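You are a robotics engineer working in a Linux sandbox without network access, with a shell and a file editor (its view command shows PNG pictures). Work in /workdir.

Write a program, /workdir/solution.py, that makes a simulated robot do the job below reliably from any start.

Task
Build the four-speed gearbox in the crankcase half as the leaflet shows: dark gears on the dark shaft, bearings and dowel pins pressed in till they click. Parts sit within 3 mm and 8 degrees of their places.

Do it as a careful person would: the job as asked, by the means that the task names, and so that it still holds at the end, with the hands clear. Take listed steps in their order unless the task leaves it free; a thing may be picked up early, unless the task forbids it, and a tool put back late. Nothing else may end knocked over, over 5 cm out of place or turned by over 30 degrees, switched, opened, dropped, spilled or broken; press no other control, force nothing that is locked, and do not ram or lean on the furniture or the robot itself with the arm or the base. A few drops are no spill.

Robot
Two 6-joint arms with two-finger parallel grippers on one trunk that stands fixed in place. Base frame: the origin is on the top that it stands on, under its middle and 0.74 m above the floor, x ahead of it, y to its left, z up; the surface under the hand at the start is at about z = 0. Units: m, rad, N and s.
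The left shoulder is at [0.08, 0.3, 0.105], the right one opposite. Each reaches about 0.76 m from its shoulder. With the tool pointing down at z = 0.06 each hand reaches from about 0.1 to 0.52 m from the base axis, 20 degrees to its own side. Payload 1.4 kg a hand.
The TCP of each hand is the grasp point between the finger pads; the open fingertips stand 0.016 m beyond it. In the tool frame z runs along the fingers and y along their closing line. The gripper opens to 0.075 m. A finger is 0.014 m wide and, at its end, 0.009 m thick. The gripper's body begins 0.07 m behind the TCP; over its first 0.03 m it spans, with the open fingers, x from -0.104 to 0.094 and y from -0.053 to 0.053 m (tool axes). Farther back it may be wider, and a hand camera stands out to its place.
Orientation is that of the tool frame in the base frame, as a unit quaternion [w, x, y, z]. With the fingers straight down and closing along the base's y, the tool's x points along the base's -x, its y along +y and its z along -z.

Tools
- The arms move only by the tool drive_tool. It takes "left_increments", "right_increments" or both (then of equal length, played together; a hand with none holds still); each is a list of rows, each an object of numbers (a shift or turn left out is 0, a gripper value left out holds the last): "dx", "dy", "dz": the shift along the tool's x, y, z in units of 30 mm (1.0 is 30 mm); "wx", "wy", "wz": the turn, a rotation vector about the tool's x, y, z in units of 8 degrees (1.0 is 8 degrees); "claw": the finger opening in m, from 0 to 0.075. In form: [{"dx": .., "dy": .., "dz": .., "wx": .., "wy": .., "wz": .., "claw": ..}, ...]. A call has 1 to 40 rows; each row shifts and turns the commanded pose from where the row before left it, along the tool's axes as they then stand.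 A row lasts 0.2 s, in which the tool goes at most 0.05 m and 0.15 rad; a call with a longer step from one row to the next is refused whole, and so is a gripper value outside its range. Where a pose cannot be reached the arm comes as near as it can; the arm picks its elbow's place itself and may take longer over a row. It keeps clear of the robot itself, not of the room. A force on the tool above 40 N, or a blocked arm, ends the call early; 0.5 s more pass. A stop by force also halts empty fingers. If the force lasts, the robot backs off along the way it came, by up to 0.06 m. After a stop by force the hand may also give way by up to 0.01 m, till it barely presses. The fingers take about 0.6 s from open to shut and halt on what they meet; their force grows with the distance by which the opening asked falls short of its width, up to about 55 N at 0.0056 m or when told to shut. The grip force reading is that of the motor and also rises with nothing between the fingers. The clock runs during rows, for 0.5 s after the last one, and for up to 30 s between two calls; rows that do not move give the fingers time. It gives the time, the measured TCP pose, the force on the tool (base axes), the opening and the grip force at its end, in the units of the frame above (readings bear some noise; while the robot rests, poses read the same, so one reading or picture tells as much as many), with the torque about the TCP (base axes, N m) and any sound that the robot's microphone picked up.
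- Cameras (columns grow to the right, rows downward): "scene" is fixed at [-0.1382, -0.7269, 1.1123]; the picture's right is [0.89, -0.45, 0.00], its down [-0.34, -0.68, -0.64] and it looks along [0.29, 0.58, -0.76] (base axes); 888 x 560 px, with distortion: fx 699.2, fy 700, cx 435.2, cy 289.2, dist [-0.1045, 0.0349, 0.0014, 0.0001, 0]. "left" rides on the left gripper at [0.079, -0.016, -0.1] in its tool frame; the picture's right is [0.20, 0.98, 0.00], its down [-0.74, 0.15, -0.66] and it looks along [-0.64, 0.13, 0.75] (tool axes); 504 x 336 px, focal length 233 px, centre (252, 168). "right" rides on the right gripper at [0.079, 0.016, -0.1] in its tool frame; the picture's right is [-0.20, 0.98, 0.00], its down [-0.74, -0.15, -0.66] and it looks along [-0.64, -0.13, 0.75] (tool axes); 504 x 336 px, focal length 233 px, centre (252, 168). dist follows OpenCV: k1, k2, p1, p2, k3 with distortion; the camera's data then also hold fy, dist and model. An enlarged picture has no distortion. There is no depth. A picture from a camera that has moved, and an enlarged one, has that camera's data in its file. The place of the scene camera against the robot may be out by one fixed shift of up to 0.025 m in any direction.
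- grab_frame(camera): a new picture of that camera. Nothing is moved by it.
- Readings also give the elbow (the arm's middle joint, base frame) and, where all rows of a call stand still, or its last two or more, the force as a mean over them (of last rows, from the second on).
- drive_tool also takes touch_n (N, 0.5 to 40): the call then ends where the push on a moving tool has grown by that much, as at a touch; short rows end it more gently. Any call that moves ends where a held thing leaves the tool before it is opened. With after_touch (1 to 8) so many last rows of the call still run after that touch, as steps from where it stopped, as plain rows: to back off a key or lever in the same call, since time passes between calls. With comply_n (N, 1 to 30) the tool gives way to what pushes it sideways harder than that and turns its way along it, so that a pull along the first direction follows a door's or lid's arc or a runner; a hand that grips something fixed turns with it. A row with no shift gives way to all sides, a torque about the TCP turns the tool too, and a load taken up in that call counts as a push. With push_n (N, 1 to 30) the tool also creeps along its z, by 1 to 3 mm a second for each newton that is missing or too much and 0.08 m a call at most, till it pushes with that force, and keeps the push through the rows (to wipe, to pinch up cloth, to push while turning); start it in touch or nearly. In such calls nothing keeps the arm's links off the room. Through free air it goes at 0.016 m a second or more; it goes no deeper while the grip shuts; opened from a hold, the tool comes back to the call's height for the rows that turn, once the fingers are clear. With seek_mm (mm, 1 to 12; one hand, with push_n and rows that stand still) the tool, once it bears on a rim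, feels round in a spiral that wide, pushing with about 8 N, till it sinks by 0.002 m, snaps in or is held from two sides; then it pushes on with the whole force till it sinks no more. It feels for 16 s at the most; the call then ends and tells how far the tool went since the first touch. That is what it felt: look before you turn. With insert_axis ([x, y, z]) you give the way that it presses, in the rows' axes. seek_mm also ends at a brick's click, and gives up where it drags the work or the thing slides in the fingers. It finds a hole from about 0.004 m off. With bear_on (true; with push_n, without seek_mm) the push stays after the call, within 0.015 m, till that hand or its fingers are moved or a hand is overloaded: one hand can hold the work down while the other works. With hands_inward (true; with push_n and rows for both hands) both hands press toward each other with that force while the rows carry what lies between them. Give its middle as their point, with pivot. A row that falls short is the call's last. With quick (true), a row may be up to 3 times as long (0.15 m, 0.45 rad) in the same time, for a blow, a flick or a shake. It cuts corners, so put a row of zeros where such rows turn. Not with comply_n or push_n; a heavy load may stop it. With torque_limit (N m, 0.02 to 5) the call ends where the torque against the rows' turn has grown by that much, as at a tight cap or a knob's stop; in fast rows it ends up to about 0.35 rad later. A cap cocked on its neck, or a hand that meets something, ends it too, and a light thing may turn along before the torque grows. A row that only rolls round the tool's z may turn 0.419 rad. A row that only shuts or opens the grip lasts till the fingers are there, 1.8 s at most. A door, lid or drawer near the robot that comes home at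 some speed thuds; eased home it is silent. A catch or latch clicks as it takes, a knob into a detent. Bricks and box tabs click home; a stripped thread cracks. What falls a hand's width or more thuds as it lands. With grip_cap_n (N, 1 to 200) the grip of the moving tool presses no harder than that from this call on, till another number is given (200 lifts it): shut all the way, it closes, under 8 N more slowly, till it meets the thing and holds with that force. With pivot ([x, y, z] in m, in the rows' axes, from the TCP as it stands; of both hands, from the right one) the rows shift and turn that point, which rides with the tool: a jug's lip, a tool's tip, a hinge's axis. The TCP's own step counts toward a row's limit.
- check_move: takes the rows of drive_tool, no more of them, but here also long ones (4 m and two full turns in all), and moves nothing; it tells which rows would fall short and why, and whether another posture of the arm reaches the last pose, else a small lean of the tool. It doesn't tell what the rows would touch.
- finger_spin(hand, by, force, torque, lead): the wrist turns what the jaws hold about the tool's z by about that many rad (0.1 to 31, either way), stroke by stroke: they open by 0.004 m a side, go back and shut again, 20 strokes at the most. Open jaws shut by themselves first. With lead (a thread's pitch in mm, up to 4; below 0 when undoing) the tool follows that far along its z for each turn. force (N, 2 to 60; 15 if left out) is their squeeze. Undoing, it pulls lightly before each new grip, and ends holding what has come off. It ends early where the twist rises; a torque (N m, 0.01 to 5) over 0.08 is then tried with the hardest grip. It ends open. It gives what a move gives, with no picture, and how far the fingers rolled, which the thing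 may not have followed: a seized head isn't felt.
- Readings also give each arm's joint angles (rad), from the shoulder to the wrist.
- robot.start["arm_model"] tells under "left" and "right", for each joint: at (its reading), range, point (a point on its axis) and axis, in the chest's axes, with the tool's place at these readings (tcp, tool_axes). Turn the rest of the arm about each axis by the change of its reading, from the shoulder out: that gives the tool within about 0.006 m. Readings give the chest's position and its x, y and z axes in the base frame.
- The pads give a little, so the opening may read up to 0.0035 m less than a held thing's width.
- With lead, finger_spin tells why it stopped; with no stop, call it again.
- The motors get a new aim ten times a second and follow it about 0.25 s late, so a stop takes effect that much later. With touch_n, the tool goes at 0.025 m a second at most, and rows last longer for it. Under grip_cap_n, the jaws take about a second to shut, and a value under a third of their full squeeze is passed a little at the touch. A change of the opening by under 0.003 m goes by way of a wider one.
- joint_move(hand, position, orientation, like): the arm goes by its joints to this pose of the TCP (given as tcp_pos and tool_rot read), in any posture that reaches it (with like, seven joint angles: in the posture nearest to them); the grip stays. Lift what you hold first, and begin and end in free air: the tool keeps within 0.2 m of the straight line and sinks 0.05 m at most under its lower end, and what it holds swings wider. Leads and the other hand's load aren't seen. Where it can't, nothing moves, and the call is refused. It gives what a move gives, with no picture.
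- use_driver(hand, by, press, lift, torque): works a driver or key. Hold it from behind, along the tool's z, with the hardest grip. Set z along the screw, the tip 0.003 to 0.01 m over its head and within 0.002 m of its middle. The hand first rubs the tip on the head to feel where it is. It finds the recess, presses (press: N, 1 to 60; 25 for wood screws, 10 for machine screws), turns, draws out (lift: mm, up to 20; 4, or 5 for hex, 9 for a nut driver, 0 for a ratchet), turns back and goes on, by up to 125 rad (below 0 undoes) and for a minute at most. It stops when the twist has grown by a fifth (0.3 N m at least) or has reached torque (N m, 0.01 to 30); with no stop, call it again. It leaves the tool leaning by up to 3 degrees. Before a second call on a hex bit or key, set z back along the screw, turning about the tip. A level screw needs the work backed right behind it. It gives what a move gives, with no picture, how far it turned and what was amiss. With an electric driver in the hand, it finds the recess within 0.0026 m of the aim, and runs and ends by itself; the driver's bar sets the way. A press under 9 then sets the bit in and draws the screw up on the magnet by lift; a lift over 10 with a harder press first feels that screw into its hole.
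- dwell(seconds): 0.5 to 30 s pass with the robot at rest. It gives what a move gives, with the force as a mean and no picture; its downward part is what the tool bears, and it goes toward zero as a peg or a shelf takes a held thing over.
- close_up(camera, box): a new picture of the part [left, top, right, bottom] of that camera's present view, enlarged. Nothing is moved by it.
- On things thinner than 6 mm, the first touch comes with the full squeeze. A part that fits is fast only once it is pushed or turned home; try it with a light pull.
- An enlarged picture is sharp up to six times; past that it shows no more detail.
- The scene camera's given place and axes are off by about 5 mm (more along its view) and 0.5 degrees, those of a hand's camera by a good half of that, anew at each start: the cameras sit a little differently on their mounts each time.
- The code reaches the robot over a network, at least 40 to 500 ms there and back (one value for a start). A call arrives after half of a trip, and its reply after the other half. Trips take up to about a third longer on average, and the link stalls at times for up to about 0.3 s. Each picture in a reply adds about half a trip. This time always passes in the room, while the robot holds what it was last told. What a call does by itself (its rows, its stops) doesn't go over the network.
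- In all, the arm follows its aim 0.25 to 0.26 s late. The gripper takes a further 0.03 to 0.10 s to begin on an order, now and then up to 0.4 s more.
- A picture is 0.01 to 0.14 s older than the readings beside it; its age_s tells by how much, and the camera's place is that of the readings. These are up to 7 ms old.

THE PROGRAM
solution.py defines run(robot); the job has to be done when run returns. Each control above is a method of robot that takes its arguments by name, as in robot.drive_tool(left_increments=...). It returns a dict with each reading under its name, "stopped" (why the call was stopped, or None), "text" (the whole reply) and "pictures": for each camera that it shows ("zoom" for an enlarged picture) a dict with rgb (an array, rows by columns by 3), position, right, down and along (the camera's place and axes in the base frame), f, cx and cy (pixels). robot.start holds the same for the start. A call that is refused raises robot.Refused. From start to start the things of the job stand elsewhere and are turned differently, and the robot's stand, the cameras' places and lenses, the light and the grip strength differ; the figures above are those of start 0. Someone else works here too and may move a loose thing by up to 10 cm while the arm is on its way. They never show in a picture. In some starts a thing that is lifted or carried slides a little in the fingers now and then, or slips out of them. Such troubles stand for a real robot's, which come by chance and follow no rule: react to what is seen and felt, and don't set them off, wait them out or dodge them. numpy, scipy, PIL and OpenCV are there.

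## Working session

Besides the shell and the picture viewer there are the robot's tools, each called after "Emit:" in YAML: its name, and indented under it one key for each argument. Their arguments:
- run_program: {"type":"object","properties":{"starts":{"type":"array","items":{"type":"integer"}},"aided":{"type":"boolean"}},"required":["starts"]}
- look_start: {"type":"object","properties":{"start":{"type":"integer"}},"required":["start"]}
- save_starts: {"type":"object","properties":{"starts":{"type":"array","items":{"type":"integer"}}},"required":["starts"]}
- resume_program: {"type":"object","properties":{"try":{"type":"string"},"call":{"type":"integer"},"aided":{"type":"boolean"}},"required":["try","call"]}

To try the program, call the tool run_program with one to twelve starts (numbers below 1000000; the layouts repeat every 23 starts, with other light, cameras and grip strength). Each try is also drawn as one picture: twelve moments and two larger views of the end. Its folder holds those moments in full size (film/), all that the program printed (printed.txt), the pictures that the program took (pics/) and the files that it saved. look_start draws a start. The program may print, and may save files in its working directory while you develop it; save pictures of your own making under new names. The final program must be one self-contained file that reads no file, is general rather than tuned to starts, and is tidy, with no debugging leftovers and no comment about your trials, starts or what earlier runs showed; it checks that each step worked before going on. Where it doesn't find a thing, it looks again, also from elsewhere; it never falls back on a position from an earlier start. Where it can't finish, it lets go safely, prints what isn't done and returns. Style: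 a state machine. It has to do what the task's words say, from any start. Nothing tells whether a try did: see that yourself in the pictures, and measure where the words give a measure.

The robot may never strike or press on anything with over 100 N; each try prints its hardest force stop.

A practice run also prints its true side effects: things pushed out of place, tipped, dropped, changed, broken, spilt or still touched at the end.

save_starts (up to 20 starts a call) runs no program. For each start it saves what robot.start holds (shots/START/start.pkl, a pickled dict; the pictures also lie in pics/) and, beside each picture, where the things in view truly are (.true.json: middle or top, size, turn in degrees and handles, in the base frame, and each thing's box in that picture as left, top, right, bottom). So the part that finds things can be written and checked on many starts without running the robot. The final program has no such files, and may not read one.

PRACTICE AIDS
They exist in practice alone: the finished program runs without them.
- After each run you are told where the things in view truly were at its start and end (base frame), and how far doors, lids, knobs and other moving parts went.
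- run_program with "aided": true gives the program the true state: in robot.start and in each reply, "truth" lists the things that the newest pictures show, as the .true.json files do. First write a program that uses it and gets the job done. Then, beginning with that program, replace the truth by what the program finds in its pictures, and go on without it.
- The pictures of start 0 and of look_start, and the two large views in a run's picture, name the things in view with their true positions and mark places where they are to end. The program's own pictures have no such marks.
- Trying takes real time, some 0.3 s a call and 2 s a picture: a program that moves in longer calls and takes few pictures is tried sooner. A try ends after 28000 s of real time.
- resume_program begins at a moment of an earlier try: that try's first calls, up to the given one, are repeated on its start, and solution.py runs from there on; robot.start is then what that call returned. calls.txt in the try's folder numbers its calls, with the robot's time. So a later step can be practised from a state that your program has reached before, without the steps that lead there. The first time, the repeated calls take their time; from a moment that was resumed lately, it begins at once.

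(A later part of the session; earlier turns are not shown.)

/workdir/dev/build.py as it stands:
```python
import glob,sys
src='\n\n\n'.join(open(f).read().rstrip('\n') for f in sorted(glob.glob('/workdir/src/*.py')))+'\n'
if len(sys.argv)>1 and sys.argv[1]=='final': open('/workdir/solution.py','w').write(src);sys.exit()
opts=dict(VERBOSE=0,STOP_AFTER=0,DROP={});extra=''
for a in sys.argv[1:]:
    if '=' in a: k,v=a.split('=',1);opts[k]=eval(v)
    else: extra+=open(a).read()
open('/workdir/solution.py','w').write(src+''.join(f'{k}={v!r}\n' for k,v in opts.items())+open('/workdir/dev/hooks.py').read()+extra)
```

```bash
cd /workdir; cat src/i_hand.py; cat dev/u1.py; cat dev/hooks.py | head -170
```

```text
# ---------------------------------------------------------------- a hand at work

class Unseen(Interrupted):
    """A thing is not seen where it should be."""


class Hand(Arm):
    """An arm that knows the bench: it finds its way there, measures things with its camera and may hold a part."""
    CASE_SPREAD = [0.02, 0.02, 0.02, 4 * DEG, 4 * DEG, 6 * DEG]
    SPAN = 0.12

    def __init__(self, robot, name, bench):
        self.bench, self.barred = bench, []
        self.part = self.carried = None
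        super().__init__(robot, name)

    @property
    def hold(self):
        return squared(self.carried, LEFT)

    @property
    def holding(self):
        return self.part is not None and self.opening > 4 * MM

    def send(self, rows):
        super().send(rows)
        if self.part is not None and not self.holding:
            raise Interrupted("the part has slipped out")

    def take(self, part):
        self.part, self.carried, self.load = part, inverse(self.tool) @ part.frame, part.kind.weight
        part.propped = False

    def part_with(self):
        """Counts the part as no longer held, and gives it with the pose that it had in the fingers."""
        part, part.frame = self.part, self.tool @ self.carried
        self.part, self.carried, self.load = None, None, 0.0
        return part

    def let_go(self, rise):
        """Opens the fingers a little and lifts them off what they held."""
        self.ease()
        self.grip(self.opening + 2 * RELEASE_PLAY + 2 * MM)
        self.rise(rise)

    def rise(self, way, opening=None):
        """Takes the fingertips straight up."""
        stations = [self.joints, *ascent(self, self.tool, apply(self.tool, TIP * UP)[2] + way, TIP * UP)]
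        if np.isnan(stations).any():
            raise Interrupted("out of reach")
        self.follow(paced(self, np.array(stations), np.full(len(stations), 5 * MM)), opening)

    def balls(self, opening=None):
        """Balls that cover the hand, also with its fingers at another opening, and what it holds."""
        balls = [hand_balls(self.side, width) for width in (self.opening, opening) if width is not None]
        return np.vstack(balls if self.part is None else [*balls, part_balls(self.part.shape, self.carried)])

    def travel(self, joints, opening=None):
        """Goes to a posture. A part is carried low if all tall things are known; fingers move only in the clear."""
        pivot, balls = TIP * UP if self.part is None else self.carried[:3, 3], self.balls(opening)
        path = route(self, self.bench, joints, balls, pivot, self.part is not None and self.bench.charted)
        if opening is not None and abs(opening - self.opening) > 2 * MM:
            first = np.argmax(np.minimum(clearance(self.bench, self.calibration.tool([self.joints, *path]), balls), 0.012))
            if first:
                self.follow(path[:first + 1])
                path = path[first - 1:] if first == len(path) else path[first:]
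        self.follow(path, opening, rest=2)

    def overlook(self, point, turn=0.0):
        """Goes where the camera overlooks the bench round a point."""
        near_case = np.linalg.norm((point - self.bench.case[:3, 3])[:2]) < 0.25
        self.travel(vantage(self, point, 0.18 if near_case else 0.15, turn), WIDEST)

    def view(self, points, without=None):
        view = self.look(points)
        view.blockers += self.bench.blockers(without)
        if self.part is not None and without is not self.part:
            view.blockers.append((self.part.shape, self.tool @ self.carried))
        return view

    def sight_case(self, radius=0.012):
        """Corrects the calibration by a look at the case; tells whether it was seen."""
        case = self.bench.case
        view = self.view(box(case @ pose(CASE.middle), 0.08 + radius, 0))
        view.blockers = [blocker for blocker in view.blockers if blocker[0] is not CASE]
        fit = locate(view, CASE, case, self.CASE_SPREAD, radius)
        if fit.quality < 0.7:
            wider = locate(view, CASE, case, self.CASE_SPREAD, 1.5 * radius, 6,
                           starts=variants(view, CASE, case, 4 * DEG, 0.05))
            fit = max(fit, wider, key=lambda fit: fit.quality)
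        if fit.quality < 0.56 or fit.count < 100:
            return False
        self.learn(view, fit, case, [0.2 * MM] * 3 + [0.1 * DEG] * 3)
        return True

    def sight_loose(self, part, first):
        """Looks at a part on the bench and corrects its place and the calibration; gives the view if it is seen."""
        radius, spread = (0.025, [6 * MM] * 3 + [2 * DEG] * 2) if first else (7 * MM, [1.5 * MM] * 3 + [0.7 * DEG] * 2)
        if part.propped:
            self.sight_case()
        view = self.view(box(part.frame, part.shape.radius + radius, part.shape.height), part)
        starts = slewed(part, np.arange(-6, 7, 2) * DEG) if first and not part.standing else None
        if first and part.propped:
            starts, spread = variants(view, part.shape, part.frame, 6 * DEG, 0.04), FREE_SPREAD[:5]
        fit = locate(view, part.shape, part.frame, [*spread, 1], radius, starts=starts)
        if fit.quality < 0.5 or fit.count < 25:
            return None
        if not part.propped:
            expected = part.resting(fit.frame)
            unmoved = first and part.standing and np.linalg.norm((expected - part.frame)[:2, 3]) < 0.015
            sway = 10 if not part.standing else 2 * DEG if part.in_holder else 0.4 * DEG
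            expected[:2, 3] = part.frame[:2, 3]
            self.learn(view, fit, expected, [3 * MM if unmoved else 1] * 2 + [0.5 * MM, sway, sway, 10])
        part.frame, part.evidence = part.resting(fit.frame), outline_evidence(part.shape, fit)
        return view

    def sight_held(self, points=()):
        """Measures how the part sits in the fingers, in which it may have slid; gives the view."""
        part = self.part
        view = self.view([*box(self.tool @ self.carried, part.shape.radius + 8 * MM, part.shape.height), *points], part)
        frame = self.tool @ self.carried
        fit = locate(view, part.shape, frame, [3 * MM] * 3 + [4 * DEG] * 2 + [1], 8 * MM)
        if fit.quality < 0.62:
            swung = self.tool @ pose(TIP * UP) @ about(1, np.arange(-24, 25, 6) * DEG) @ pose(-TIP * UP) @ self.carried
            wider = locate(view, part.shape, frame, [8 * MM] * 3 + [12 * DEG] * 2 + [1], 15 * MM, 5, starts=list(swung))
            fit = wider if wider.quality > fit.quality + 0.08 else fit
        if fit.quality < 0.48 or fit.count < 25:
            raise Unseen("the part in the fingers")
        self.carried = inverse(self.tool) @ fit.frame
        view.blockers.append((part.shape, fit.frame))
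        return view

    def sight_built(self, part, reach):
        """The pose of a part in the case, which may lean or sit up to reach above its place; None if it is not seen."""
        view = self.view(box(part.frame, part.shape.radius + 0.012, part.shape.height + reach), part)
        starts, long = list(raised(part.frame, np.arange(0, reach + MM, 8 * MM))), part.shape.height > 0.05
        if long:
            starts += [part.frame @ about(2, yaw) @ about(0, tip) @ about(2, -yaw)
                       for tip in (3 * DEG, 6 * DEG) for yaw in np.arange(8) * np.pi / 4]
        fit = locate(view, part.shape, part.frame, [2 * MM, 2 * MM, 6 * MM + reach / 4, 4 * DEG, 4 * DEG, 1], 7 * MM, 4,
                     starts=starts)
        if fit.quality < 0.45 or fit.count < 25:
            return None
        if long and fit.frame[2, 3] < part.frame[2, 3] + 3 * MM:
            measure_lean(view, part, fit.frame)
            return part.frame
        return fit.frame


def measure_lean(view, part, guess):
    """Measures how a tall part leans whose foot sits in the case."""
    blockers = view.blockers
    view.blockers = [blocker for blocker in blockers if blocker[1] is not part.frame]
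    foot, top = part.frame[:3, 3], part.shape.height * UP

    def pinned(frame):
        return pose(foot, swing(frame[:3, 2], unit(apply(frame, top) - foot)) @ frame[:3, :3])
    spread = [0.3 * MM, 0.3 * MM, 0.7 * MM, 3 * DEG, 3 * DEG, 1]
    fits = [refine(view, part.shape, pinned(frame), spread, 4, upright(pinned(frame)))
            for _, frame in slide(view, part.shape, pinned(guess), 6 * MM, 3)]
    view.blockers = blockers
    fit = max(fits, key=lambda fit: fit.quality, default=Fit(part.frame))
    if fit.quality > 0.5 and fit.count >= 25:
        part.frame = pinned(fit.frame)
from st import *
import cProfile,pstats
# re-run detection on recorded views
run=sys.argv[1];a,b=int(sys.argv[2]),int(sys.argv[3]);prof=cProfile.Profile() if 'prof' in sys.argv else None
def recorded(run,c):
    P,lo,hi,names,lost,loose,built,truth,tool=pickle.load(open(f'/workdir/runs/{run}/ov/{c:04d}_detect.pkl','rb'))
    n=state_after(run,c);job=load_state(run,n);bench=job.bench
    bench.loose=[Part(*p) for p in loose];bench.built=[Part(*p) for p in built]
    v=loadv(pic_of(run,c));v.pose=P;v.blockers=bench.fixed_blockers()
    if v.size[0]<600: v.blockers+=[(Fingers(.075),tool)]
    return job,v,grid(lo,hi+.002),names,lost,truth
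def show(r): return "; ".join(f"{q.name}{'' if q.standing else ' LYING'}{' PROPPED'*q.propped} {(q.place[:2]*1000).round()} {q.evidence:.0f}" for q in r)
if __name__=='__main__':
  for f in sorted(glob.glob(f'/workdir/runs/{run}/ov/*_detect.pkl')):
    c=int(f.split('/')[-1][:4])
    if not a<=c<=b: continue
    job,v,region,names,lost,truth=recorded(run,c);n=[0]
    def look(p): n[0]+=1;return v
    t=time.time()
    if prof: prof.enable()
    r=detect(look,v,region,job.bench,names,set(KINDS),lost)
    if prof: prof.disable()
    print(c,len(names),lost,f'{time.time()-t:.1f}s zooms {n[0]}',show(r),flush=True)
  if prof: pstats.Stats(prof).sort_stats('cumtime').print_stats(28)


# ======== development hooks
import os, time, pickle, traceback, json
np.set_printoptions(precision=1, suppress=True, linewidth=200)
_log = open("log.txt", "w")
_now = {"t": 0.0, "pic": 0, "truth": None, "depth": 0, "job": None, "call": 0, "seen": {}}
os.makedirs("ov", exist_ok=True)
def L(*a):
    print(f"{_now['call']:4d} {_now['t']:6.1f}", *a, file=_log, flush=True)
def mm(v): return np.round(np.asarray(v) * 1000, 1)
def dg(v): return np.round(np.degrees(v), 1)
TRUE={'shaft bearing':'bearing','dark main shaft':'main shaft','bright counter shaft':'counter shaft','kick starter shaft':'kick shaft','white-ringed bright gear':'white bright gear',
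'red-ringed bright gear':'red bright gear','red-ringed dark gear':'red dark gear','yellow-ringed bright gear':'yellow bright gear','yellow-ringed dark gear':'yellow dark gear',
'blue-ringed bright gear':'blue bright gear','blue-ringed dark gear':'blue dark gear'}
class Spy:
    def __init__(s, r):
        s.r = r; s.start = r.start; s.Refused = r.Refused; s.cmd = {h: s.P(r.start, h) for h in ("left", "right")}; s.rec = []
    def P(s, rep, h):
        w, x, y, z = rep[h + "_tool_rot"]; return pose(rep[h + "_tcp_pos"], Rotation.from_quat([x, y, z, w]).as_matrix())
    def __getattr__(s, name):
        def call(**k):
            try: rep = getattr(s.r, name)(**k)
            except s.r.Refused as e:
                L("REFUSED", name, e); raise
            _now["call"] += 1
            if "time_s" in rep: _now["t"] = rep["time_s"]
            if rep.get("truth"):
                _now["truth"] = rep["truth"]
                for n_ in {TRUE.get(t["name"], t["name"]) for t in rep["truth"]}: _now["seen"][n_] = [t for t in rep["truth"] if TRUE.get(t["name"], t["name"]) == n_]
            _now["text"] = rep.get("text")
            if name == "joint_move": x = k["orientation"]; s.cmd[k["hand"]] = pose(k["position"], Rotation.from_quat(x[1:] + x[:1]).as_matrix())
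            if name not in ("grab_frame", "close_up", "check_move", "joint_move"):
                h = "left" if "left_increments" in k or k.get("hand") == "left" else "right"
                for r_ in k.get(h + "_increments", []): s.cmd[h] = nudged(s.cmd[h], (np.array([r_.get(a, 0) for a in ("dx", "dy", "dz", "wx", "wy", "wz")]) * np.repeat([.03, 8 * DEG], 3)).round(4))
                s.rec.append((_now["call"], h, s.cmd[h], s.P(rep, h), rep[h + "_wrist_force"], rep[h + "_wrist_torque"], rep["stopped"]))
                opts = {a: b for a, b in k.items() if "increments" not in a}
                extra = {a: b for a, b in rep.items() if not a.startswith(("left", "right", "chest")) and a not in ("text", "pictures", "time_s", "truth", "stopped", "stops so far")}
                if VERBOSE or rep["stopped"] or opts or extra:
                    L("    .", name[:5], h[0], len(k.get(h + "_increments", [])), opts or "", "p", mm(rep[h + "_tcp_pos"]), "F", np.array(rep[h + "_wrist_force"]), "w", mm(rep[h + "_gripper_width"]), rep[h + "_grasp_force"], rep["stopped"] or "", extra or "")
                if opts or rep["stopped"]: L("    TEXT", [l for l in rep["text"].split("\n") if not l.startswith(("left", "right", "chest", "time_s", "truth"))])
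            return rep
        return call
def _name(shape):
    return next((n for n, k in KINDS.items() if k.shape is shape), type(shape).__name__)
def overlay(view, shape, frame, label):
    im = np.clip(view.rgb[..., ::-1], 0, 255).astype(np.uint8).copy()
    for u in view.project(apply(frame, visible_edges(view, shape, frame)[0])):
        if abs(u).max() < 5000: cv2.circle(im, (int(u[0] * 8), int(u[1] * 8)), 6, (255, 0, 255), -1, cv2.LINE_AA, 3)
    cv2.putText(im, label, (3, 28), 0, .45, (0, 255, 255), 1)
    cv2.imwrite(f"ov/{_now['call']:04d}_{_now['pic'] % 10}.jpg", im); _now["pic"] += 1
def _wrapfit(fn, which):
    def w(view, shape, frame, *a, **k):
        _now["depth"] += 1
        try: fit = fn(view, shape, frame, *a, **k)
        finally: _now["depth"] -= 1
        if _now["depth"] == 0:
            v = view[0] if isinstance(view, list) else view
            t = twist_between(frame, fit.frame)
            L("  fit", _name(shape), f"q{fit.quality:.2f} n{fit.count}", "d", mm((fit.frame - frame)[:3, 3]), dg(t[3:]), "at", mm(fit.frame[:3, 3]), "z", dg(fit.frame[:2, 2]))
            overlay(v, shape, fit.frame, f"{_name(shape)} {fit.quality:.2f}")
        return fit
    return w
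locate = _wrapfit(locate, 0); refine = _wrapfit(refine, 1)
def _quiet(fn):
    def w(*a, **k):
        _now["depth"] += 1
        try: return fn(*a, **k)
        finally: _now["depth"] -= 1
    return w
_detect = _quiet(detect); Lookout.find_case = _quiet(Lookout.find_case); Lookout.find_card = _quiet(Lookout.find_card)
def detect(look, view, region, bench, names, known, lost):
    c = _now["call"]; t = time.time(); r = _detect(look, view, region, bench, names, known, lost)
    L("  detect", c, len(names), f"{time.time() - t:.0f}s", "; ".join(f"{q.name}{'' if q.standing else ' LYING'}{' PROPPED' * q.propped} {mm(q.place[:2]).round()} {q.evidence:.0f}" for q in r))
    P = lambda parts: [(q.name, q.frame, q.evidence, q.brightness, q.propped) for q in parts]
    pickle.dump((view.pose, region[0, 0], region[-1, -1], names, lost, P(bench.loose), P(bench.built), _now["truth"], _now["job"].hand and _now["job"].hand.tool), open(f"ov/{c:04d}_detect.pkl", "wb"))
    return r
_examine = examine
def examine(view, part):
    top = _now["depth"] == 0; r = _quiet(_examine)(view, part)
    if top: L("  rival", r.name, round(r.evidence), "own", round(_now["job"].plan.part.evidence))
    return r
_reaches = Arm.reaches
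def reaches(self, frame):
    r = _reaches(self, frame)
    if not r: L("  REACH", _now["text"])
    return r
Arm.reaches = reaches
_centre = Arm.centre
def centre(self, point, target, height, tolerance, **k):
    c = _now["call"]; r = _centre(self, point, target, height, tolerance, **k); ch, w = self.fine_change(point, target)
    L("  centre", r, _now["call"] - c, mm((w * np.sign(ch))[[3, 4]]), "h", mm(apply(self.tool, point)[2] - target[2] - height)); _now["target"] = target; return r
Arm.centre = centre
_lower = Arm.lower
def lower(self, point, height, **k):
    _lower(self, point, height, **k); L("  lower", mm(apply(self.tool, point) - _now["target"]), "aim", mm(height - _now["target"][2]), "F", self.force)
Arm.lower = lower
_nudge = Arm.nudge
def nudge(self, change, rows=1, free=True):
    q = self.joints; _nudge(self, change, rows, free)
    if free and VERBOSE: L("    nudge", mm(change[[1, 3, 4]]), "got", mm(self.joints - q), "sag", mm(self.sag), "band", mm(self.band))
Arm.nudge = nudge
_bear = Arm.bear
def bear(self, n): _bear(self, n); L("  bear", n, self.force, mm(self.tool[:3, 3]), self.clicked)
Arm.bear = bear
_line = Arm.line
def line(self, goal, *a, **k):
    _line(self, goal, *a, **k)
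    if not k.get("free", True): L("  contact line miss", mm(apply(self.tool, TIP * UP) - apply(goal, TIP * UP)), "F", self.force)
Arm.line = line
_follow = Arm.follow
def follow(self, path, opening=None, rest=1, **k):
    n = 19 - len(_now["job"].steps)
    if rest == 2 and self.part is not None:
        if len(path) > 12: L("  route", len(path), np.round(apply(self.calibration.tool(path), self.carried[:3, 3])[::max(1, len(path) // 12), 2] * 1000).astype(int))
        if DROP.get(n, 0) >= 0.3:
            _follow(self, path[:int(DROP.pop(n) * len(path))]); L("  TEST DROP", mm(apply(self.tool, self.carried[:3, 3]))); self.grip(self.opening + 0.012); self.grip(0)
    _follow(self, path, opening, rest, **k)
Arm.follow = follow
def truth_near(name, place):
    T = [t for t in _now["truth"] or [] if TRUE.get(t["name"], t["name"]) == name]
    if T:
        t = min(T, key=lambda t: np.linalg.norm(np.array(t["centre"][:2]) - place[:2]))
        return f"truth {mm(t['centre'])} tilt {t['tilt']} z {mm(t['foot_top_z'])}"
    return ""
def _wrapstate(name):
    fn = getattr(Job, name)
    def w(self):
        _now["job"] = self; n = 19 - len(self.steps)
        if name == "choose" and self.tries == 0: save_state(self)
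        L(name.upper(), (self.step.kind, self.step.hole) if self.steps and name == "choose" else "")
        try:
            r = fn(self)
            if name == "grasp" and DROP.get(n, 1) < 0.3:
                h = self.hand; h.line(raised(h.tool, DROP.pop(n))); L("  TEST DROP"); h.grip(h.opening + 0.012); h.grip(0)
        except Exception as e:
            L("  EXC", repr(e), [f"{f.name}:{f.lineno}" for f in traceback.extract_tb(e.__traceback__)][1:]); raise
        p, h = self.plan, self.hand
        if name == "search" and self.lost and self.steps: L("  lost", self.step.kind, [f"{mm(t['centre'])} tilt {t['tilt']}" for t in _now["seen"].get(self.step.kind, [])])
        if name in ("survey", "search"):
            L("  case", mm(self.bench.case[:3, 3]) if self.bench.case is not None else None, "card", mm(self.bench.card[:3, 3]) if self.bench.card is not None else None, "missing", self.missing())
            L("  ", "; ".join(f"{q.name}{'' if q.standing else ' LYING'}{' PROPPED' * q.propped} {mm(q.place[:2]).round()} {q.evidence:.0f}" for q in self.bench.loose))
        if name == "choose" and self.steps and p is not None and r is not State.SEARCH:
            L("  plan", p.hand.name, f"relay {mm(p.stop.place)} {p.stop.standing}" if p.stop else "", f"cost {p.cost:.1f} tilt {dg(np.arctan2(-p.hold[0, 2], -p.hold[2, 2]))} spin {dg(heading(p.spin[:2, 0]))} from {mm(p.part.place[:2])} {'' if p.part.standing else 'LYING'}")
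        if name in ("grasp", "carry") and h.part is not None: L("  hold", mm(h.hold[:3, 3]), dg(h.hold[:2, 2]), "w", mm(h.opening), f"short {mm(self.short)} spin {dg(heading(self.goal[:2, 0]))}" if self.goal is not None else "")
        if name in ("enter", "insert"): L("  height", mm(self.height()))
        if name in ("approach", "check"): L("  ", truth_near(p.part.name, p.part.place))
        if name == "inspect" and self.askew: L("  askew", self.askew[1].name, mm(self.askew[0]))
        if STOP_AFTER and name == "check" and 19 - len(self.steps) >= STOP_AFTER: return State.RETIRE
        return r
    setattr(Job, name, w)
for _s in State:
    if _s is not State.DONE: _wrapstate(_s.name.lower())
def save_state(job):
    n = 19 - len(job.steps)
    arms = [dict(values=a.calibration.values, covariance=a.calibration.covariance, learnt_at=a.calibration.learnt_at, mount=a.mount, stated=a.stated_mount, commanded=a.commanded, sag=a.sag, band=a.band) for a in job.hands]
    b = job.bench
    P = lambda parts: [(q.name, q.frame, q.evidence, q.brightness, q.propped) for q in parts]
    pickle.dump(dict(n=n, call=_now["call"], arms=arms, case=b.case, card=b.card, holder=b.holder, loose=P(b.loose), built=P(b.built), scene=job.lookout.whole.pose, arm=job.hand.name if job.hand else None), open(f"state{n:02d}.pkl", "wb"))
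def run(robot):
    t0 = time.time(); job = Job(Spy(robot))
    import contextlib, io
    try:
        with contextlib.redirect_stdout(io.StringIO()) as out: job.run()
        L(out.getvalue()[:300])
    finally:
        pickle.dump(job.robot.rec, open("rec.pkl", "wb"))
        for a in job.hands: L("calib", a.name, mm(a.sag), mm(a.band), dg(a.calibration.values[:13]), mm(a.calibration.values[13:16]), dg(a.calibration.values[16:19]))
        print("left", len(job.steps), "t", _now["t"], "real", round(time.time() - t0))
```

```bash
cd /workdir; python3 dev/build.py >/dev/null; cd dev; cat st.py | head -40; grep -h " detect " ../runs/015_start8/log.txt | head -6 | cut -c1-420; python3 u1.py 015_start8 6 12
```

```text
from common import *
def load_state(run,n,start=None):
    st=int(run.split('start')[1])%23 if start is None else start
    class R: start=pickle.load(open(f'/workdir/shots/{st if st<12 else 0}/start.pkl','rb'))
    job=Job(R());d=pickle.load(open(f'/workdir/runs/{run}/state{n:02d}.pkl','rb'))
    for a,s in zip(job.hands,d['arms']):
        c=a.calibration;c.values,c.covariance,c.learnt_at,a.mount=s['values'],s['covariance'],s['learnt_at'],s['mount']
    b=job.bench;b.case,b.card,b.holder=d['case'],d['card'],d['holder'];b.loose=[Part(*p) for p in d['loose']];b.built=[Part(*p) for p in d['built']]
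    job.steps=job.steps[n:];job.lookout.whole.pose=d['scene'];return job

def pic_of(run,call):
    calls=[l.split() for l in open(f'/workdir/runs/{run}/calls.txt') if l.strip()]
    shots=[int(c[0]) for c in calls if c[-1] in('close_up','grab_frame')]
    files=sorted((f[:-4] for f in glob.glob(f'/workdir/runs/{run}/pics/*.png') if not f.split('/')[-1].startswith('000')),key=lambda f:int(f.split('/')[-1].split('_')[0]))
    return files[shots.index(call)]
def hand_view(job,run,call,arm,opening=None):
    """the view of that call, in the bench frame by the state's calibration"""
    v=loadv(pic_of(run,call));a=next(x for x in job.hands if x.name==arm);job.hand=a
    d=pickle.load(open(f'/workdir/runs/{run}/state00.pkl','rb'))['arms'][job.hands.index(a)]
    a.joints=solve(a.side,v.pose@inverse(d['stated']));v.pose=a.tool@a.mount
    if opening is not None: a.opening=opening;v.blockers=[(Fingers(opening),a.tool)]
    return v
def arm_at(run,call):
    return [r[1] for r in pickle.load(open(f'/workdir/runs/{run}/rec.pkl','rb')) if r[0]<=call][-1]
def state_after(run,call):
    ns=[(int(f[-6:-4]),pickle.load(open(f,'rb'))['call']) for f in sorted(glob.glob(f'/workdir/runs/{run}/state*.pkl'))]
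    return next((n for n,c in ns if c>=call),ns[-1][0])
   7   10.5   detect 6 15 151s kick shaft [ 152. -544.] 161; shift drum [ 310. -700.] 144; bronze bush [ 260. -575.] 112; bearing [ 228. -663.] 98; spacer ring [ 302. -521.] 90; bronze bush [ 234. -472.] 89; dowel pin [ 346. -474.] 38
   9   10.5   detect 8 15 134s yellow bright gear [ 258. -163.] 217; blue dark gear [ 113. -113.] 161; bearing [ 194. -218.] 97; bronze bush [ 234. -471.] 95; dowel pin [ 346. -474.] 37; dowel pin [ 276. -331.] 20
  10   10.5   detect 10 15 107s red bright gear [267. -63.] 256; yellow bright gear [ 258. -163.] 221; blue dark gear [ 113. -113.] 204
  11   10.5   detect 11 15 112s main shaft [ 457. -441.] 121; counter shaft [ 455. -497.] 109; dowel pin [ 346. -474.] 35
  12   10.5   detect 12 15 86s yellow dark gear [ 487. -265.] 141; main shaft [ 457. -441.] 108; spacer ring [ 477. -375.] 94; red dark gear [ 477. -134.] 93; dowel pin [ 346. -474.] 38
  13   10.5   detect 13 15 72s white bright gear [438. -48.] 266; red dark gear [ 477. -134.] 92
6 15 set() 16.9s zooms 1 kick shaft [ 152. -544.] 161; shift drum [ 310. -700.] 144; bearing [ 228. -663.] 98; bronze bush [ 260. -575.] 90; spacer ring [ 302. -521.] 90; bronze bush [ 234. -472.] 89; dowel pin [ 346. -474.] 38
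8 15 set() 12.4s zooms 1 yellow bright gear [ 258. -163.] 217; blue dark gear [ 113. -113.] 161; bearing [ 194. -219.] 97; bronze bush [ 234. -471.] 95; dowel pin [ 346. -474.] 37; dowel pin [ 275. -331.] 29
10 15 set() 10.7s zooms 0 red bright gear [267. -63.] 256; yellow bright gear [ 258. -163.] 221; blue dark gear [ 113. -113.] 204
11 15 set() 13.4s zooms 0 main shaft [ 457. -441.] 121; counter shaft [ 455. -497.] 109; dowel pin [ 346. -474.] 35
12 15 set() 14.8s zooms 0 yellow dark gear [ 487. -265.] 141; main shaft [ 457. -441.] 108; spacer ring [ 477. -375.] 94; red dark gear [ 477. -134.] 93; dowel pin [ 346. -474.] 38
```

```bash
cd /workdir; cat src/e_arm.py
```

```text
# ---------------------------------------------------------------- the robot

DOWN = about(1, np.pi)
JOINT_LOW = np.array([-2.583, -1.535, 0.035, -1.535, 0.035, -2.059])
JOINT_HIGH = np.array([3.019, 2.059, 3.054, 1.535, 3.106, 2.059])
UPPER_ARM, FOREARM, WRIST, TOOL = 0.264, np.array([0.245, 0, 0.06]), 0.074, np.array([0.044, 0, 0.1662])
WIDEST = 0.075
TIP_BACK, TIP_FRONT, TIP = -6.5 * MM, 5.3 * MM, 16.7 * MM


def shoulder(side):
    return np.array([0.06, 0.3 * side, 0.105])


def links(side, joints):
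    """The frames of the upper arm, the forearm, the wrist and the tool."""
    q = np.moveaxis(joints, -1, 0)
    upper = pose(shoulder(side)) @ about(2, -side * q[0]) @ pose([0.02, 0, 0]) @ about(1, q[1])
    fore = upper @ pose(UPPER_ARM * UP) @ about(1, q[2] - np.pi / 2)
    wrist = fore @ pose(FOREARM) @ about(1, q[3] - np.pi / 2) @ pose(-WRIST * UP)
    return upper, fore, wrist, wrist @ about(0, side * (q[4] - np.pi / 2)) @ about(2, side * q[5]) @ DOWN @ pose(TOOL)


def solve(side, frames):
    """The joint angles for these tool frames; not a number where they are out of reach."""
    x, y, z = np.moveaxis(apply(frames, -TOOL) - shoulder(side), -1, 0)
    yaw = np.arctan2(y, x)
    hand = about(2, -yaw) @ frames @ DOWN
    pitch = np.arctan2(hand[..., 0, 2], hand[..., 2, 2])
    out, up, reach = np.hypot(x, y) - 0.02 + WRIST * np.sin(pitch), z + WRIST * np.cos(pitch), np.linalg.norm(FOREARM)
    cosine = (out ** 2 + up ** 2 - UPPER_ARM ** 2 - reach ** 2) / (2 * UPPER_ARM * reach)
    bend = np.arccos(np.where(np.abs(cosine) <= 1, cosine, np.nan))
    lift = np.arctan2(out, up) - np.arctan2(reach * np.sin(bend), UPPER_ARM + reach * cosine)
    elbow = bend + np.arctan2(FOREARM[2], FOREARM[0])
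    return np.stack([-side * yaw, lift, elbow, pitch + np.pi - lift - elbow,
                     np.pi / 2 - side * np.arcsin(np.clip(hand[..., 1, 2], -1, 1)),
                     side * np.arctan2(hand[..., 1, 0], hand[..., 1, 1])], -1)


def joint_room(joints):
    """How far a posture is from the nearest joint limit or from the stretched elbow."""
    room = np.minimum(joints - JOINT_LOW, JOINT_HIGH - joints).min(-1)
    return np.nan_to_num(np.minimum(room, 0.5 * (joints[..., 2] - 0.45)), nan=-1.0)


class Fingers:
    """The two fingers as the hand camera sees them, in the tool frame."""
    SECTIONS = [(15.3, -5.5, 3.3), (-12, -31, 8), (-45, -75, 22), (-61, -95, 25)]
    middle = np.zeros(3)
    grain, teeth = 0.5 * MM, 0

    def __init__(self, opening):
        self.half = opening / 2 / MM
        self.pieces = [Convex([(x, side * (self.half + y), z) for z, back, thick in pair
                               for x in (back, 5) for y in (0, thick)])
                       for side in (-1, 1) for pair in zip(self.SECTIONS, self.SECTIONS[1:])]

    def edges(self, eye):
        curves = []
        for side in (-1, 1):
            lines = [[(4.7, 3.3, 13.8), (4.7, 8.0, -12), (4.7, 22.1, -45.2)], [(5, 1, 15.3), (5, 2.4, 15.3)]]
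            if side * eye[1] < (self.half - 2) * MM:
                lines += [[(3.5, 0, 14.5), (-4.5, 0, 14.5)], [(-9.9, 0, 11.8), (-42, 1.4, -25.2)]]
            if abs(eye[1] - side * self.half * MM) > 2 * MM:
                lines.append([(4.7, 0, 13.8), (4.7, 2.3, -35.2)])
            curves += [polyline((np.array(line) + [0, self.half, 0]) * [MM, side * MM, MM], 1.2 * MM) for line in lines]
        return joined(curves)

    def hides(self, points, eye, margin):
        return np.any([piece.hides(points, eye, margin) for piece in self.pieces], 0)


class Calibration:
    """Learns from things seen with the hand camera how far the arm truly is from its readings.

    Its values are the joints' offsets and gains, the wrist's sag, the stand's pose and a local rest at the tool."""
    REST = np.array([0, 0.4, 1.3, 1.4, np.pi / 2, 0])
    LOCAL = np.r_[[1.0 * MM] * 3, [0.3 * DEG] * 3]
    SPREAD = np.r_[np.array([0.6, 0.5, 0.5, 2.5, 1.8, 2.5] + [0.5] * 6 + [1.0]) * DEG,
                   np.array([18, 18, 4]) * MM, np.array([0.4, 0.7, 0.4]) * DEG, LOCAL]

    def __init__(self, side):
        self.side, self.values, self.covariance = side, np.zeros(len(self.SPREAD)), np.diag(self.SPREAD ** 2)
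        self.learnt_at = None

    def offsets(self, joints, values):
        offsets = values[:6] + values[6:12] * np.sin(joints - self.REST)
        offsets[..., 3] += values[12] * np.sin(joints[..., 1:4].sum(-1))
        return offsets

    def stand(self, values):
        return nudged(pose(shoulder(self.side)), values[13:19]) @ pose(-shoulder(self.side))

    def tool(self, joints, values=None):
        joints, values = np.asarray(joints), self.values if values is None else values
        return nudged(self.stand(values) @ links(self.side, joints + self.offsets(joints, values))[-1], values[19:])

    def joints(self, frames):
        local = nudged(np.eye(4), self.values[19:])
        true = solve(self.side, inverse(self.stand(self.values)) @ frames @ inverse(local))
        return true - self.offsets(true - self.offsets(true, self.values), self.values)

    def learn(self, joints, seen, expected, noise):
        """A Kalman update: the thing with this pose in the tool frame stands at expected."""
        def miss(values):
            return twist_between(expected, self.tool(joints, values) @ seen)
        if self.learnt_at is not None:
            kept = np.r_[np.ones(19), np.full(6, 0.95 * np.exp(-np.linalg.norm(joints - self.learnt_at) / 0.25))]
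            self.values = self.values * kept
            self.covariance = self.covariance * np.outer(kept, kept) + np.diag((1 - kept ** 2) * self.SPREAD ** 2)
        values = self.values
        for _ in range(2):
            slope = np.stack([(miss(values + 1e-6 * step) - miss(values)) / 1e-6 for step in np.eye(len(values))], 1)
            surprise = miss(values) + slope @ (self.values - values)
            total = slope @ self.covariance @ slope.T + noise
            excess = max(0.0, surprise @ np.linalg.solve(total, surprise) / 12 - 1)
            covariance = self.covariance + np.diag(np.r_[np.zeros(19), excess * self.LOCAL ** 2])
            gain = covariance @ slope.T @ np.linalg.inv(slope @ covariance @ slope.T + noise)
            values = self.values - gain @ surprise
        self.values, self.covariance, self.learnt_at = values, covariance - gain @ slope @ covariance, joints


class Interrupted(Exception):
    """A move ended early."""


def row(twist):
    return dict(zip(("dx", "dy", "dz", "wx", "wy", "wz"), map(float, twist / np.repeat([0.03, 8 * DEG], 3))))


class Arm:
    """One arm with its gripper and camera. Frames are in the bench frame, as calibrated so far.

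    A joint moves only once its aim leads it by more than a dead band, whose middle and width are learnt on the way;
    at the shoulder both grow with the arm's reach."""
    STIFFNESS = np.array([80, 80, 80, 40, 15, 15.0])
    LEVERS = np.array([0.4, 0.35, 0.35, 0.24, 0.17, 0.05])
    PROBES = 1e-6 * np.vstack([np.zeros(6), np.eye(6)])
    SHOULDER, FINE = 1, [1, 3, 4]

    def __init__(self, robot, name):
        self.robot, self.name, self.side = robot, name, 1 if name == "left" else -1
        self.calibration = Calibration(self.side)
        self.clicked = self.popped = False
        self.load, self.friction = 0.0, 2.5
        self.note(robot.start)
        self.commanded = self.reading
        self.sag, self.band = np.array([0, -4, -3, 0, 0, 0]) * 1e-3, np.array([5, 19, 15, 14, 11, 10]) * 1e-3
        self.lens = View(robot.start["pictures"][name])
        self.stated_mount = inverse(self.commanded) @ self.lens.pose
        self.mount = self.stated_mount

    def note(self, reply):
        w, x, y, z = reply[self.name + "_tool_rot"]
        tool = pose(reply[self.name + "_tcp_pos"], Rotation.from_quat([x, y, z, w]).as_matrix())
        self.posture = list(map(float, reply[self.name + "_joint angles"]))
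        self.joints = np.nanmean([solve(self.side, tool), np.delete(self.posture, 2)], 0)
        self.opening = reply[self.name + "_gripper_width"]
        self.force = np.array(reply.get(self.name + "_mean force") or reply[self.name + "_wrist_force"])
        heard = str(reply.get("heard"))
        self.clicked = self.clicked or "snap" in heard or "click" in heard
        self.popped = self.popped or "pop" in heard

    @property
    def reading(self):
        return links(self.side, self.joints)[-1]

    @property
    def tool(self):
        return self.calibration.tool(self.joints)

    @property
    def aim(self):
        return solve(self.side, self.commanded)

    @property
    def foot(self):
        return self.calibration.stand(self.calibration.values) @ pose(shoulder(self.side))

    def joints_for(self, frames):
        return self.calibration.joints(frames)

    def slopes(self, point):
        """How a point of the tool moves with each joint."""
        places = apply(self.calibration.tool(self.joints + self.PROBES), point)
        return (places[1:] - places[0]) / 1e-6

    def strain(self, joints):
        """By how much each joint's sag and dead band are scaled in a posture."""
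        reach = np.linalg.norm((links(self.side, joints)[2][:3, 3] - shoulder(self.side))[:2])
        return np.where(np.arange(6) == self.SHOULDER, max(reach / 0.33, 0.45), 1.0)

    def balanced(self, joints):
        """The aim that holds a posture against sag and load, in the middle of the dead bands."""
        heights = links(self.side, joints + self.PROBES)[-1][:, 2, 3]
        return joints + self.sag * self.strain(joints) + self.load * (heights[1:] - heights[0]) / 1e-6 / self.STIFFNESS

    def anchor(self):
        """Makes the present pose the commanded one, which the robot changes untold where it stops or falls short."""
        reading = self.reading
        x, y, z, w = Rotation.from_matrix(reading[:3, :3]).as_quat().tolist()
        with suppress(self.robot.Refused):
            self.note(self.robot.joint_move(hand=self.name, position=reading[:3, 3].tolist(), orientation=[w, x, y, z],
                                            like=self.posture))
            self.commanded = reading

    def reaches(self, frame):
        """Asks the robot whether it would go straight to a frame."""
        twist = twist_between(self.commanded, links(self.side, self.joints_for(frame))[-1])
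        return "fall short" not in self.robot.check_move(**{self.name + "_increments": [row(twist)]})["text"]

    def send(self, rows):
        reply = self.robot.drive_tool(**{self.name + "_increments": rows})
        self.note(reply)
        if reply["stopped"]:
            self.commanded = self.reading
            raise Interrupted(reply["stopped"])

    def command(self, aims, opening=None, rest=1):
        """Takes the commanded pose through these joint postures, in steps as fine as the robot takes them."""
        rows, commanded = [], self.commanded
        for end in links(self.side, np.array(aims))[-1]:
            twist = twist_between(commanded, end)
            count = int(max(np.linalg.norm(twist[:3]) / 0.049, np.linalg.norm(twist[3:]) / 0.148)) + 1
            for station in between(commanded, end, np.arange(1, count + 1) / count):
                step = twist_between(commanded, station).round(4)
                commanded = nudged(commanded, step)
                rows.append((row(step), commanded))
        rows += [({}, commanded) for _ in range(rest)]
        if opening is not None:
            rows[0][0]["claw"] = float(min(opening, WIDEST))
        for first in range(0, len(rows), 40):
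            batch = rows[first:first + 40]
            try:
                self.send([increments for increments, _ in batch])
            except self.robot.Refused as refusal:
                raise Interrupted(str(refusal)) from refusal
            self.commanded = batch[-1][1]

    def follow(self, path, opening=None, rest=1, free=True, leading=None):
        """Drives through postures, leading each joint by its dead band; free tells that nothing should be touched."""
        start = last = self.joints
        if leading is None:
            leading = np.clip((self.aim - self.balanced(start)) / (self.band * self.strain(start)), -1, 1)
        aims, turn = [], start
        for joints in path:
            turn = np.where((joints - last) * (last - turn) < 0, last, turn)
            leading = np.clip(leading + (joints - last) * self.LEVERS / (0.3 * MM), -1, 1)
            aims.append(self.balanced(joints) + self.band * self.strain(joints) * leading)
            last = joints
        self.command(aims, opening, rest)
        if self_room(self.side, np.array(aims), hand_balls(self.side, self.opening)).min() < 4 * MM:
            self.anchor()
        if free:
            self.check_free(last)
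            surprise = np.clip((last - self.joints) / self.strain(last), -0.008, 0.008) * (np.abs(leading) == 1)
            telling = ((self.joints - turn) * leading > 0.004) | (surprise * leading > 0.003)
            self.sag = np.clip(self.sag + 0.25 * surprise * telling, -0.025, 0.025)
            self.band = np.clip(self.band + 0.12 * surprise * leading * telling, 0.002, 0.035)

    def check_free(self, goal):
        """Makes sure that the tool has reached a posture and feels no more than the usual friction."""
        force, limit = np.linalg.norm(self.force), 5 + 3.5 * self.friction
        self.friction += 0.1 * (min(force, limit) - self.friction)
        if force > limit or np.linalg.norm((links(self.side, goal)[-1] - self.reading)[:3, 3]) > 0.025:
            raise Interrupted("something holds the hand back")

    def line(self, goal, stride=0.01, **options):
        """Moves the tool straight to a frame."""
        twist = twist_between(self.tool, goal)
        count = int(max(np.linalg.norm(twist[:3]), 0.2 * np.linalg.norm(twist[3:])) / stride) + 1
        path = self.joints_for(between(self.tool, goal, np.arange(1, count + 1) / count))
        if np.isnan(path).any() or joint_room(path[-1]) < -0.1:
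            raise Interrupted("out of reach")
        self.follow(np.clip(path, JOINT_LOW + 0.02, JOINT_HIGH - 0.02), **options)

    def nudge(self, change, rows=1, free=True):
        """Turns some joints, while friction holds the others still."""
        self.follow(self.joints + np.outer(np.arange(1, rows + 1) / rows, change), free=free, leading=np.sign(change))

    def fine_change(self, point, target):
        """The turns of shoulder and wrist that bring a point of the tool to a target, and how far each moves it."""
        slopes, change = self.slopes(point), np.zeros(6)
        change[self.FINE] = np.linalg.solve(slopes[self.FINE].T, target - apply(self.tool, point))
        return change, np.abs(change) * np.linalg.norm(slopes, axis=1)

    def centre(self, point, target, height, tolerance, tries=7, free=True):
        """Brings a point of the tool to a height over a target, so that the shoulder alone would take it there."""
        for _ in range(tries):
            change, ways = self.fine_change(point, target)
            lift = self.slopes(point)[self.SHOULDER, 2]
            change[self.SHOULDER] += height / lift
            ways[self.SHOULDER] = abs(change[self.SHOULDER] * lift)
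            amiss = ways > np.where(np.arange(6) == self.SHOULDER, tolerance[1], tolerance[0])
            if not amiss.any():
                return True
            self.nudge(change * amiss, free=free)
        return False

    def lower(self, point, height, free=False):
        """Takes a point of the tool down or up to a height with the shoulder alone, which keeps it over its place."""
        way = height - apply(self.tool, point)[2]
        change = np.eye(6)[self.SHOULDER] * way / self.slopes(point)[self.SHOULDER, 2]
        self.nudge(change, int(abs(way) / (2.5 * MM)) + 1, free)

    def bear(self, newtons):
        """Stretches the soft joints so that the fingertips press straight down with this force."""
        change = self.slopes(TIP * UP) @ (self.force - newtons * UP) / self.STIFFNESS
        self.command(self.aim + np.outer([0.33, 0.67, 1], change))

    def ease(self):
        """Takes back what the arm presses with."""
        for _ in range(3):
            self.command([self.balanced(self.joints)], rest=0)
            if np.linalg.norm(self.force) < 6:
                break

    def press(self):
        """Presses down ever harder till something clicks; tells whether it did."""
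        for newtons in (10, 16, 22, 27):
            if not self.clicked:
                self.bear(newtons)
        self.ease()
        return self.clicked

    def grip(self, opening):
        self.send([{"claw": float(min(opening, WIDEST))}])

    def look(self, points=None):
        """A picture from the resting hand's camera, enlarged round these points if they are given."""
        for _ in range(2):
            self.lens.pose = self.tool @ self.mount
            view = take_picture(self.robot, self.name, self.lens, points)
            drift = twist_between(self.reading @ self.stated_mount, view.pose)
            if np.linalg.norm(drift[:3]) < 1.8 * MM:
                break
            self.send([{}])
        self.stated_mount = nudged(self.stated_mount, 0.2 * np.clip(drift, -1.8 * MM, 1.8 * MM))
        self.joints = solve(self.side, view.pose @ inverse(self.stated_mount))
        view.pose, view.blockers = self.tool @ self.mount, [(Fingers(self.opening), self.tool)]
        return view

    def find_fingers(self):
        """Measures where the camera truly sits from the outline of the fingers."""
        for view in (self.lens, self.look()):
            view.pose, view.blockers = self.mount, []
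            fit = locate(view, Fingers(self.opening), np.eye(4), [4 * MM] * 3 + [0.3 * DEG] * 3, 8 * MM)
            if fit.quality > 0.55:
                self.mount = inverse(fit.frame) @ self.mount
                return

    def learn(self, view, fit, expected, doubt):
        """Improves the calibration by a fit of a thing known to be at expected, give or take doubt along and about
        the bench's axes. The view and the fit move along."""
        before, axes = self.tool, np.kron(np.eye(2), expected[:3, :3])
        noise = np.linalg.inv(fit.information + np.diag([1e3] * 3 + [1.0] * 3)) + axes.T @ np.diag(np.square(doubt)) @ axes
        self.calibration.learn(self.joints, inverse(before) @ fit.frame, expected, noise)
        change = self.tool @ inverse(before)
        fit.frame = change @ fit.frame
        view.pose, view.blockers[0] = change @ view.pose, (Fingers(self.opening), self.tool)


def take_picture(robot, camera, whole, points):
    """The camera's picture, enlarged as far as these points allow; whole is a full view from the same place."""
    if points is not None:
        pixels = np.clip(whole.project(np.asarray(points)), 0, whole.size)
        low, high = pixels.min(0), pixels.max(0)
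        share = max(((high - low) / whole.size).max(), 1 / 6)
        if share < 0.9:
            corner = np.clip((low + high - share * whole.size) / 2, 0, (1 - share) * whole.size)
            box = [int(round(value)) for value in (*corner, *(corner + share * whole.size))]
            return View(robot.close_up(camera=camera, box=box)["pictures"]["zoom"])
    return View(robot.grab_frame(camera=camera)["pictures"][camera])
```

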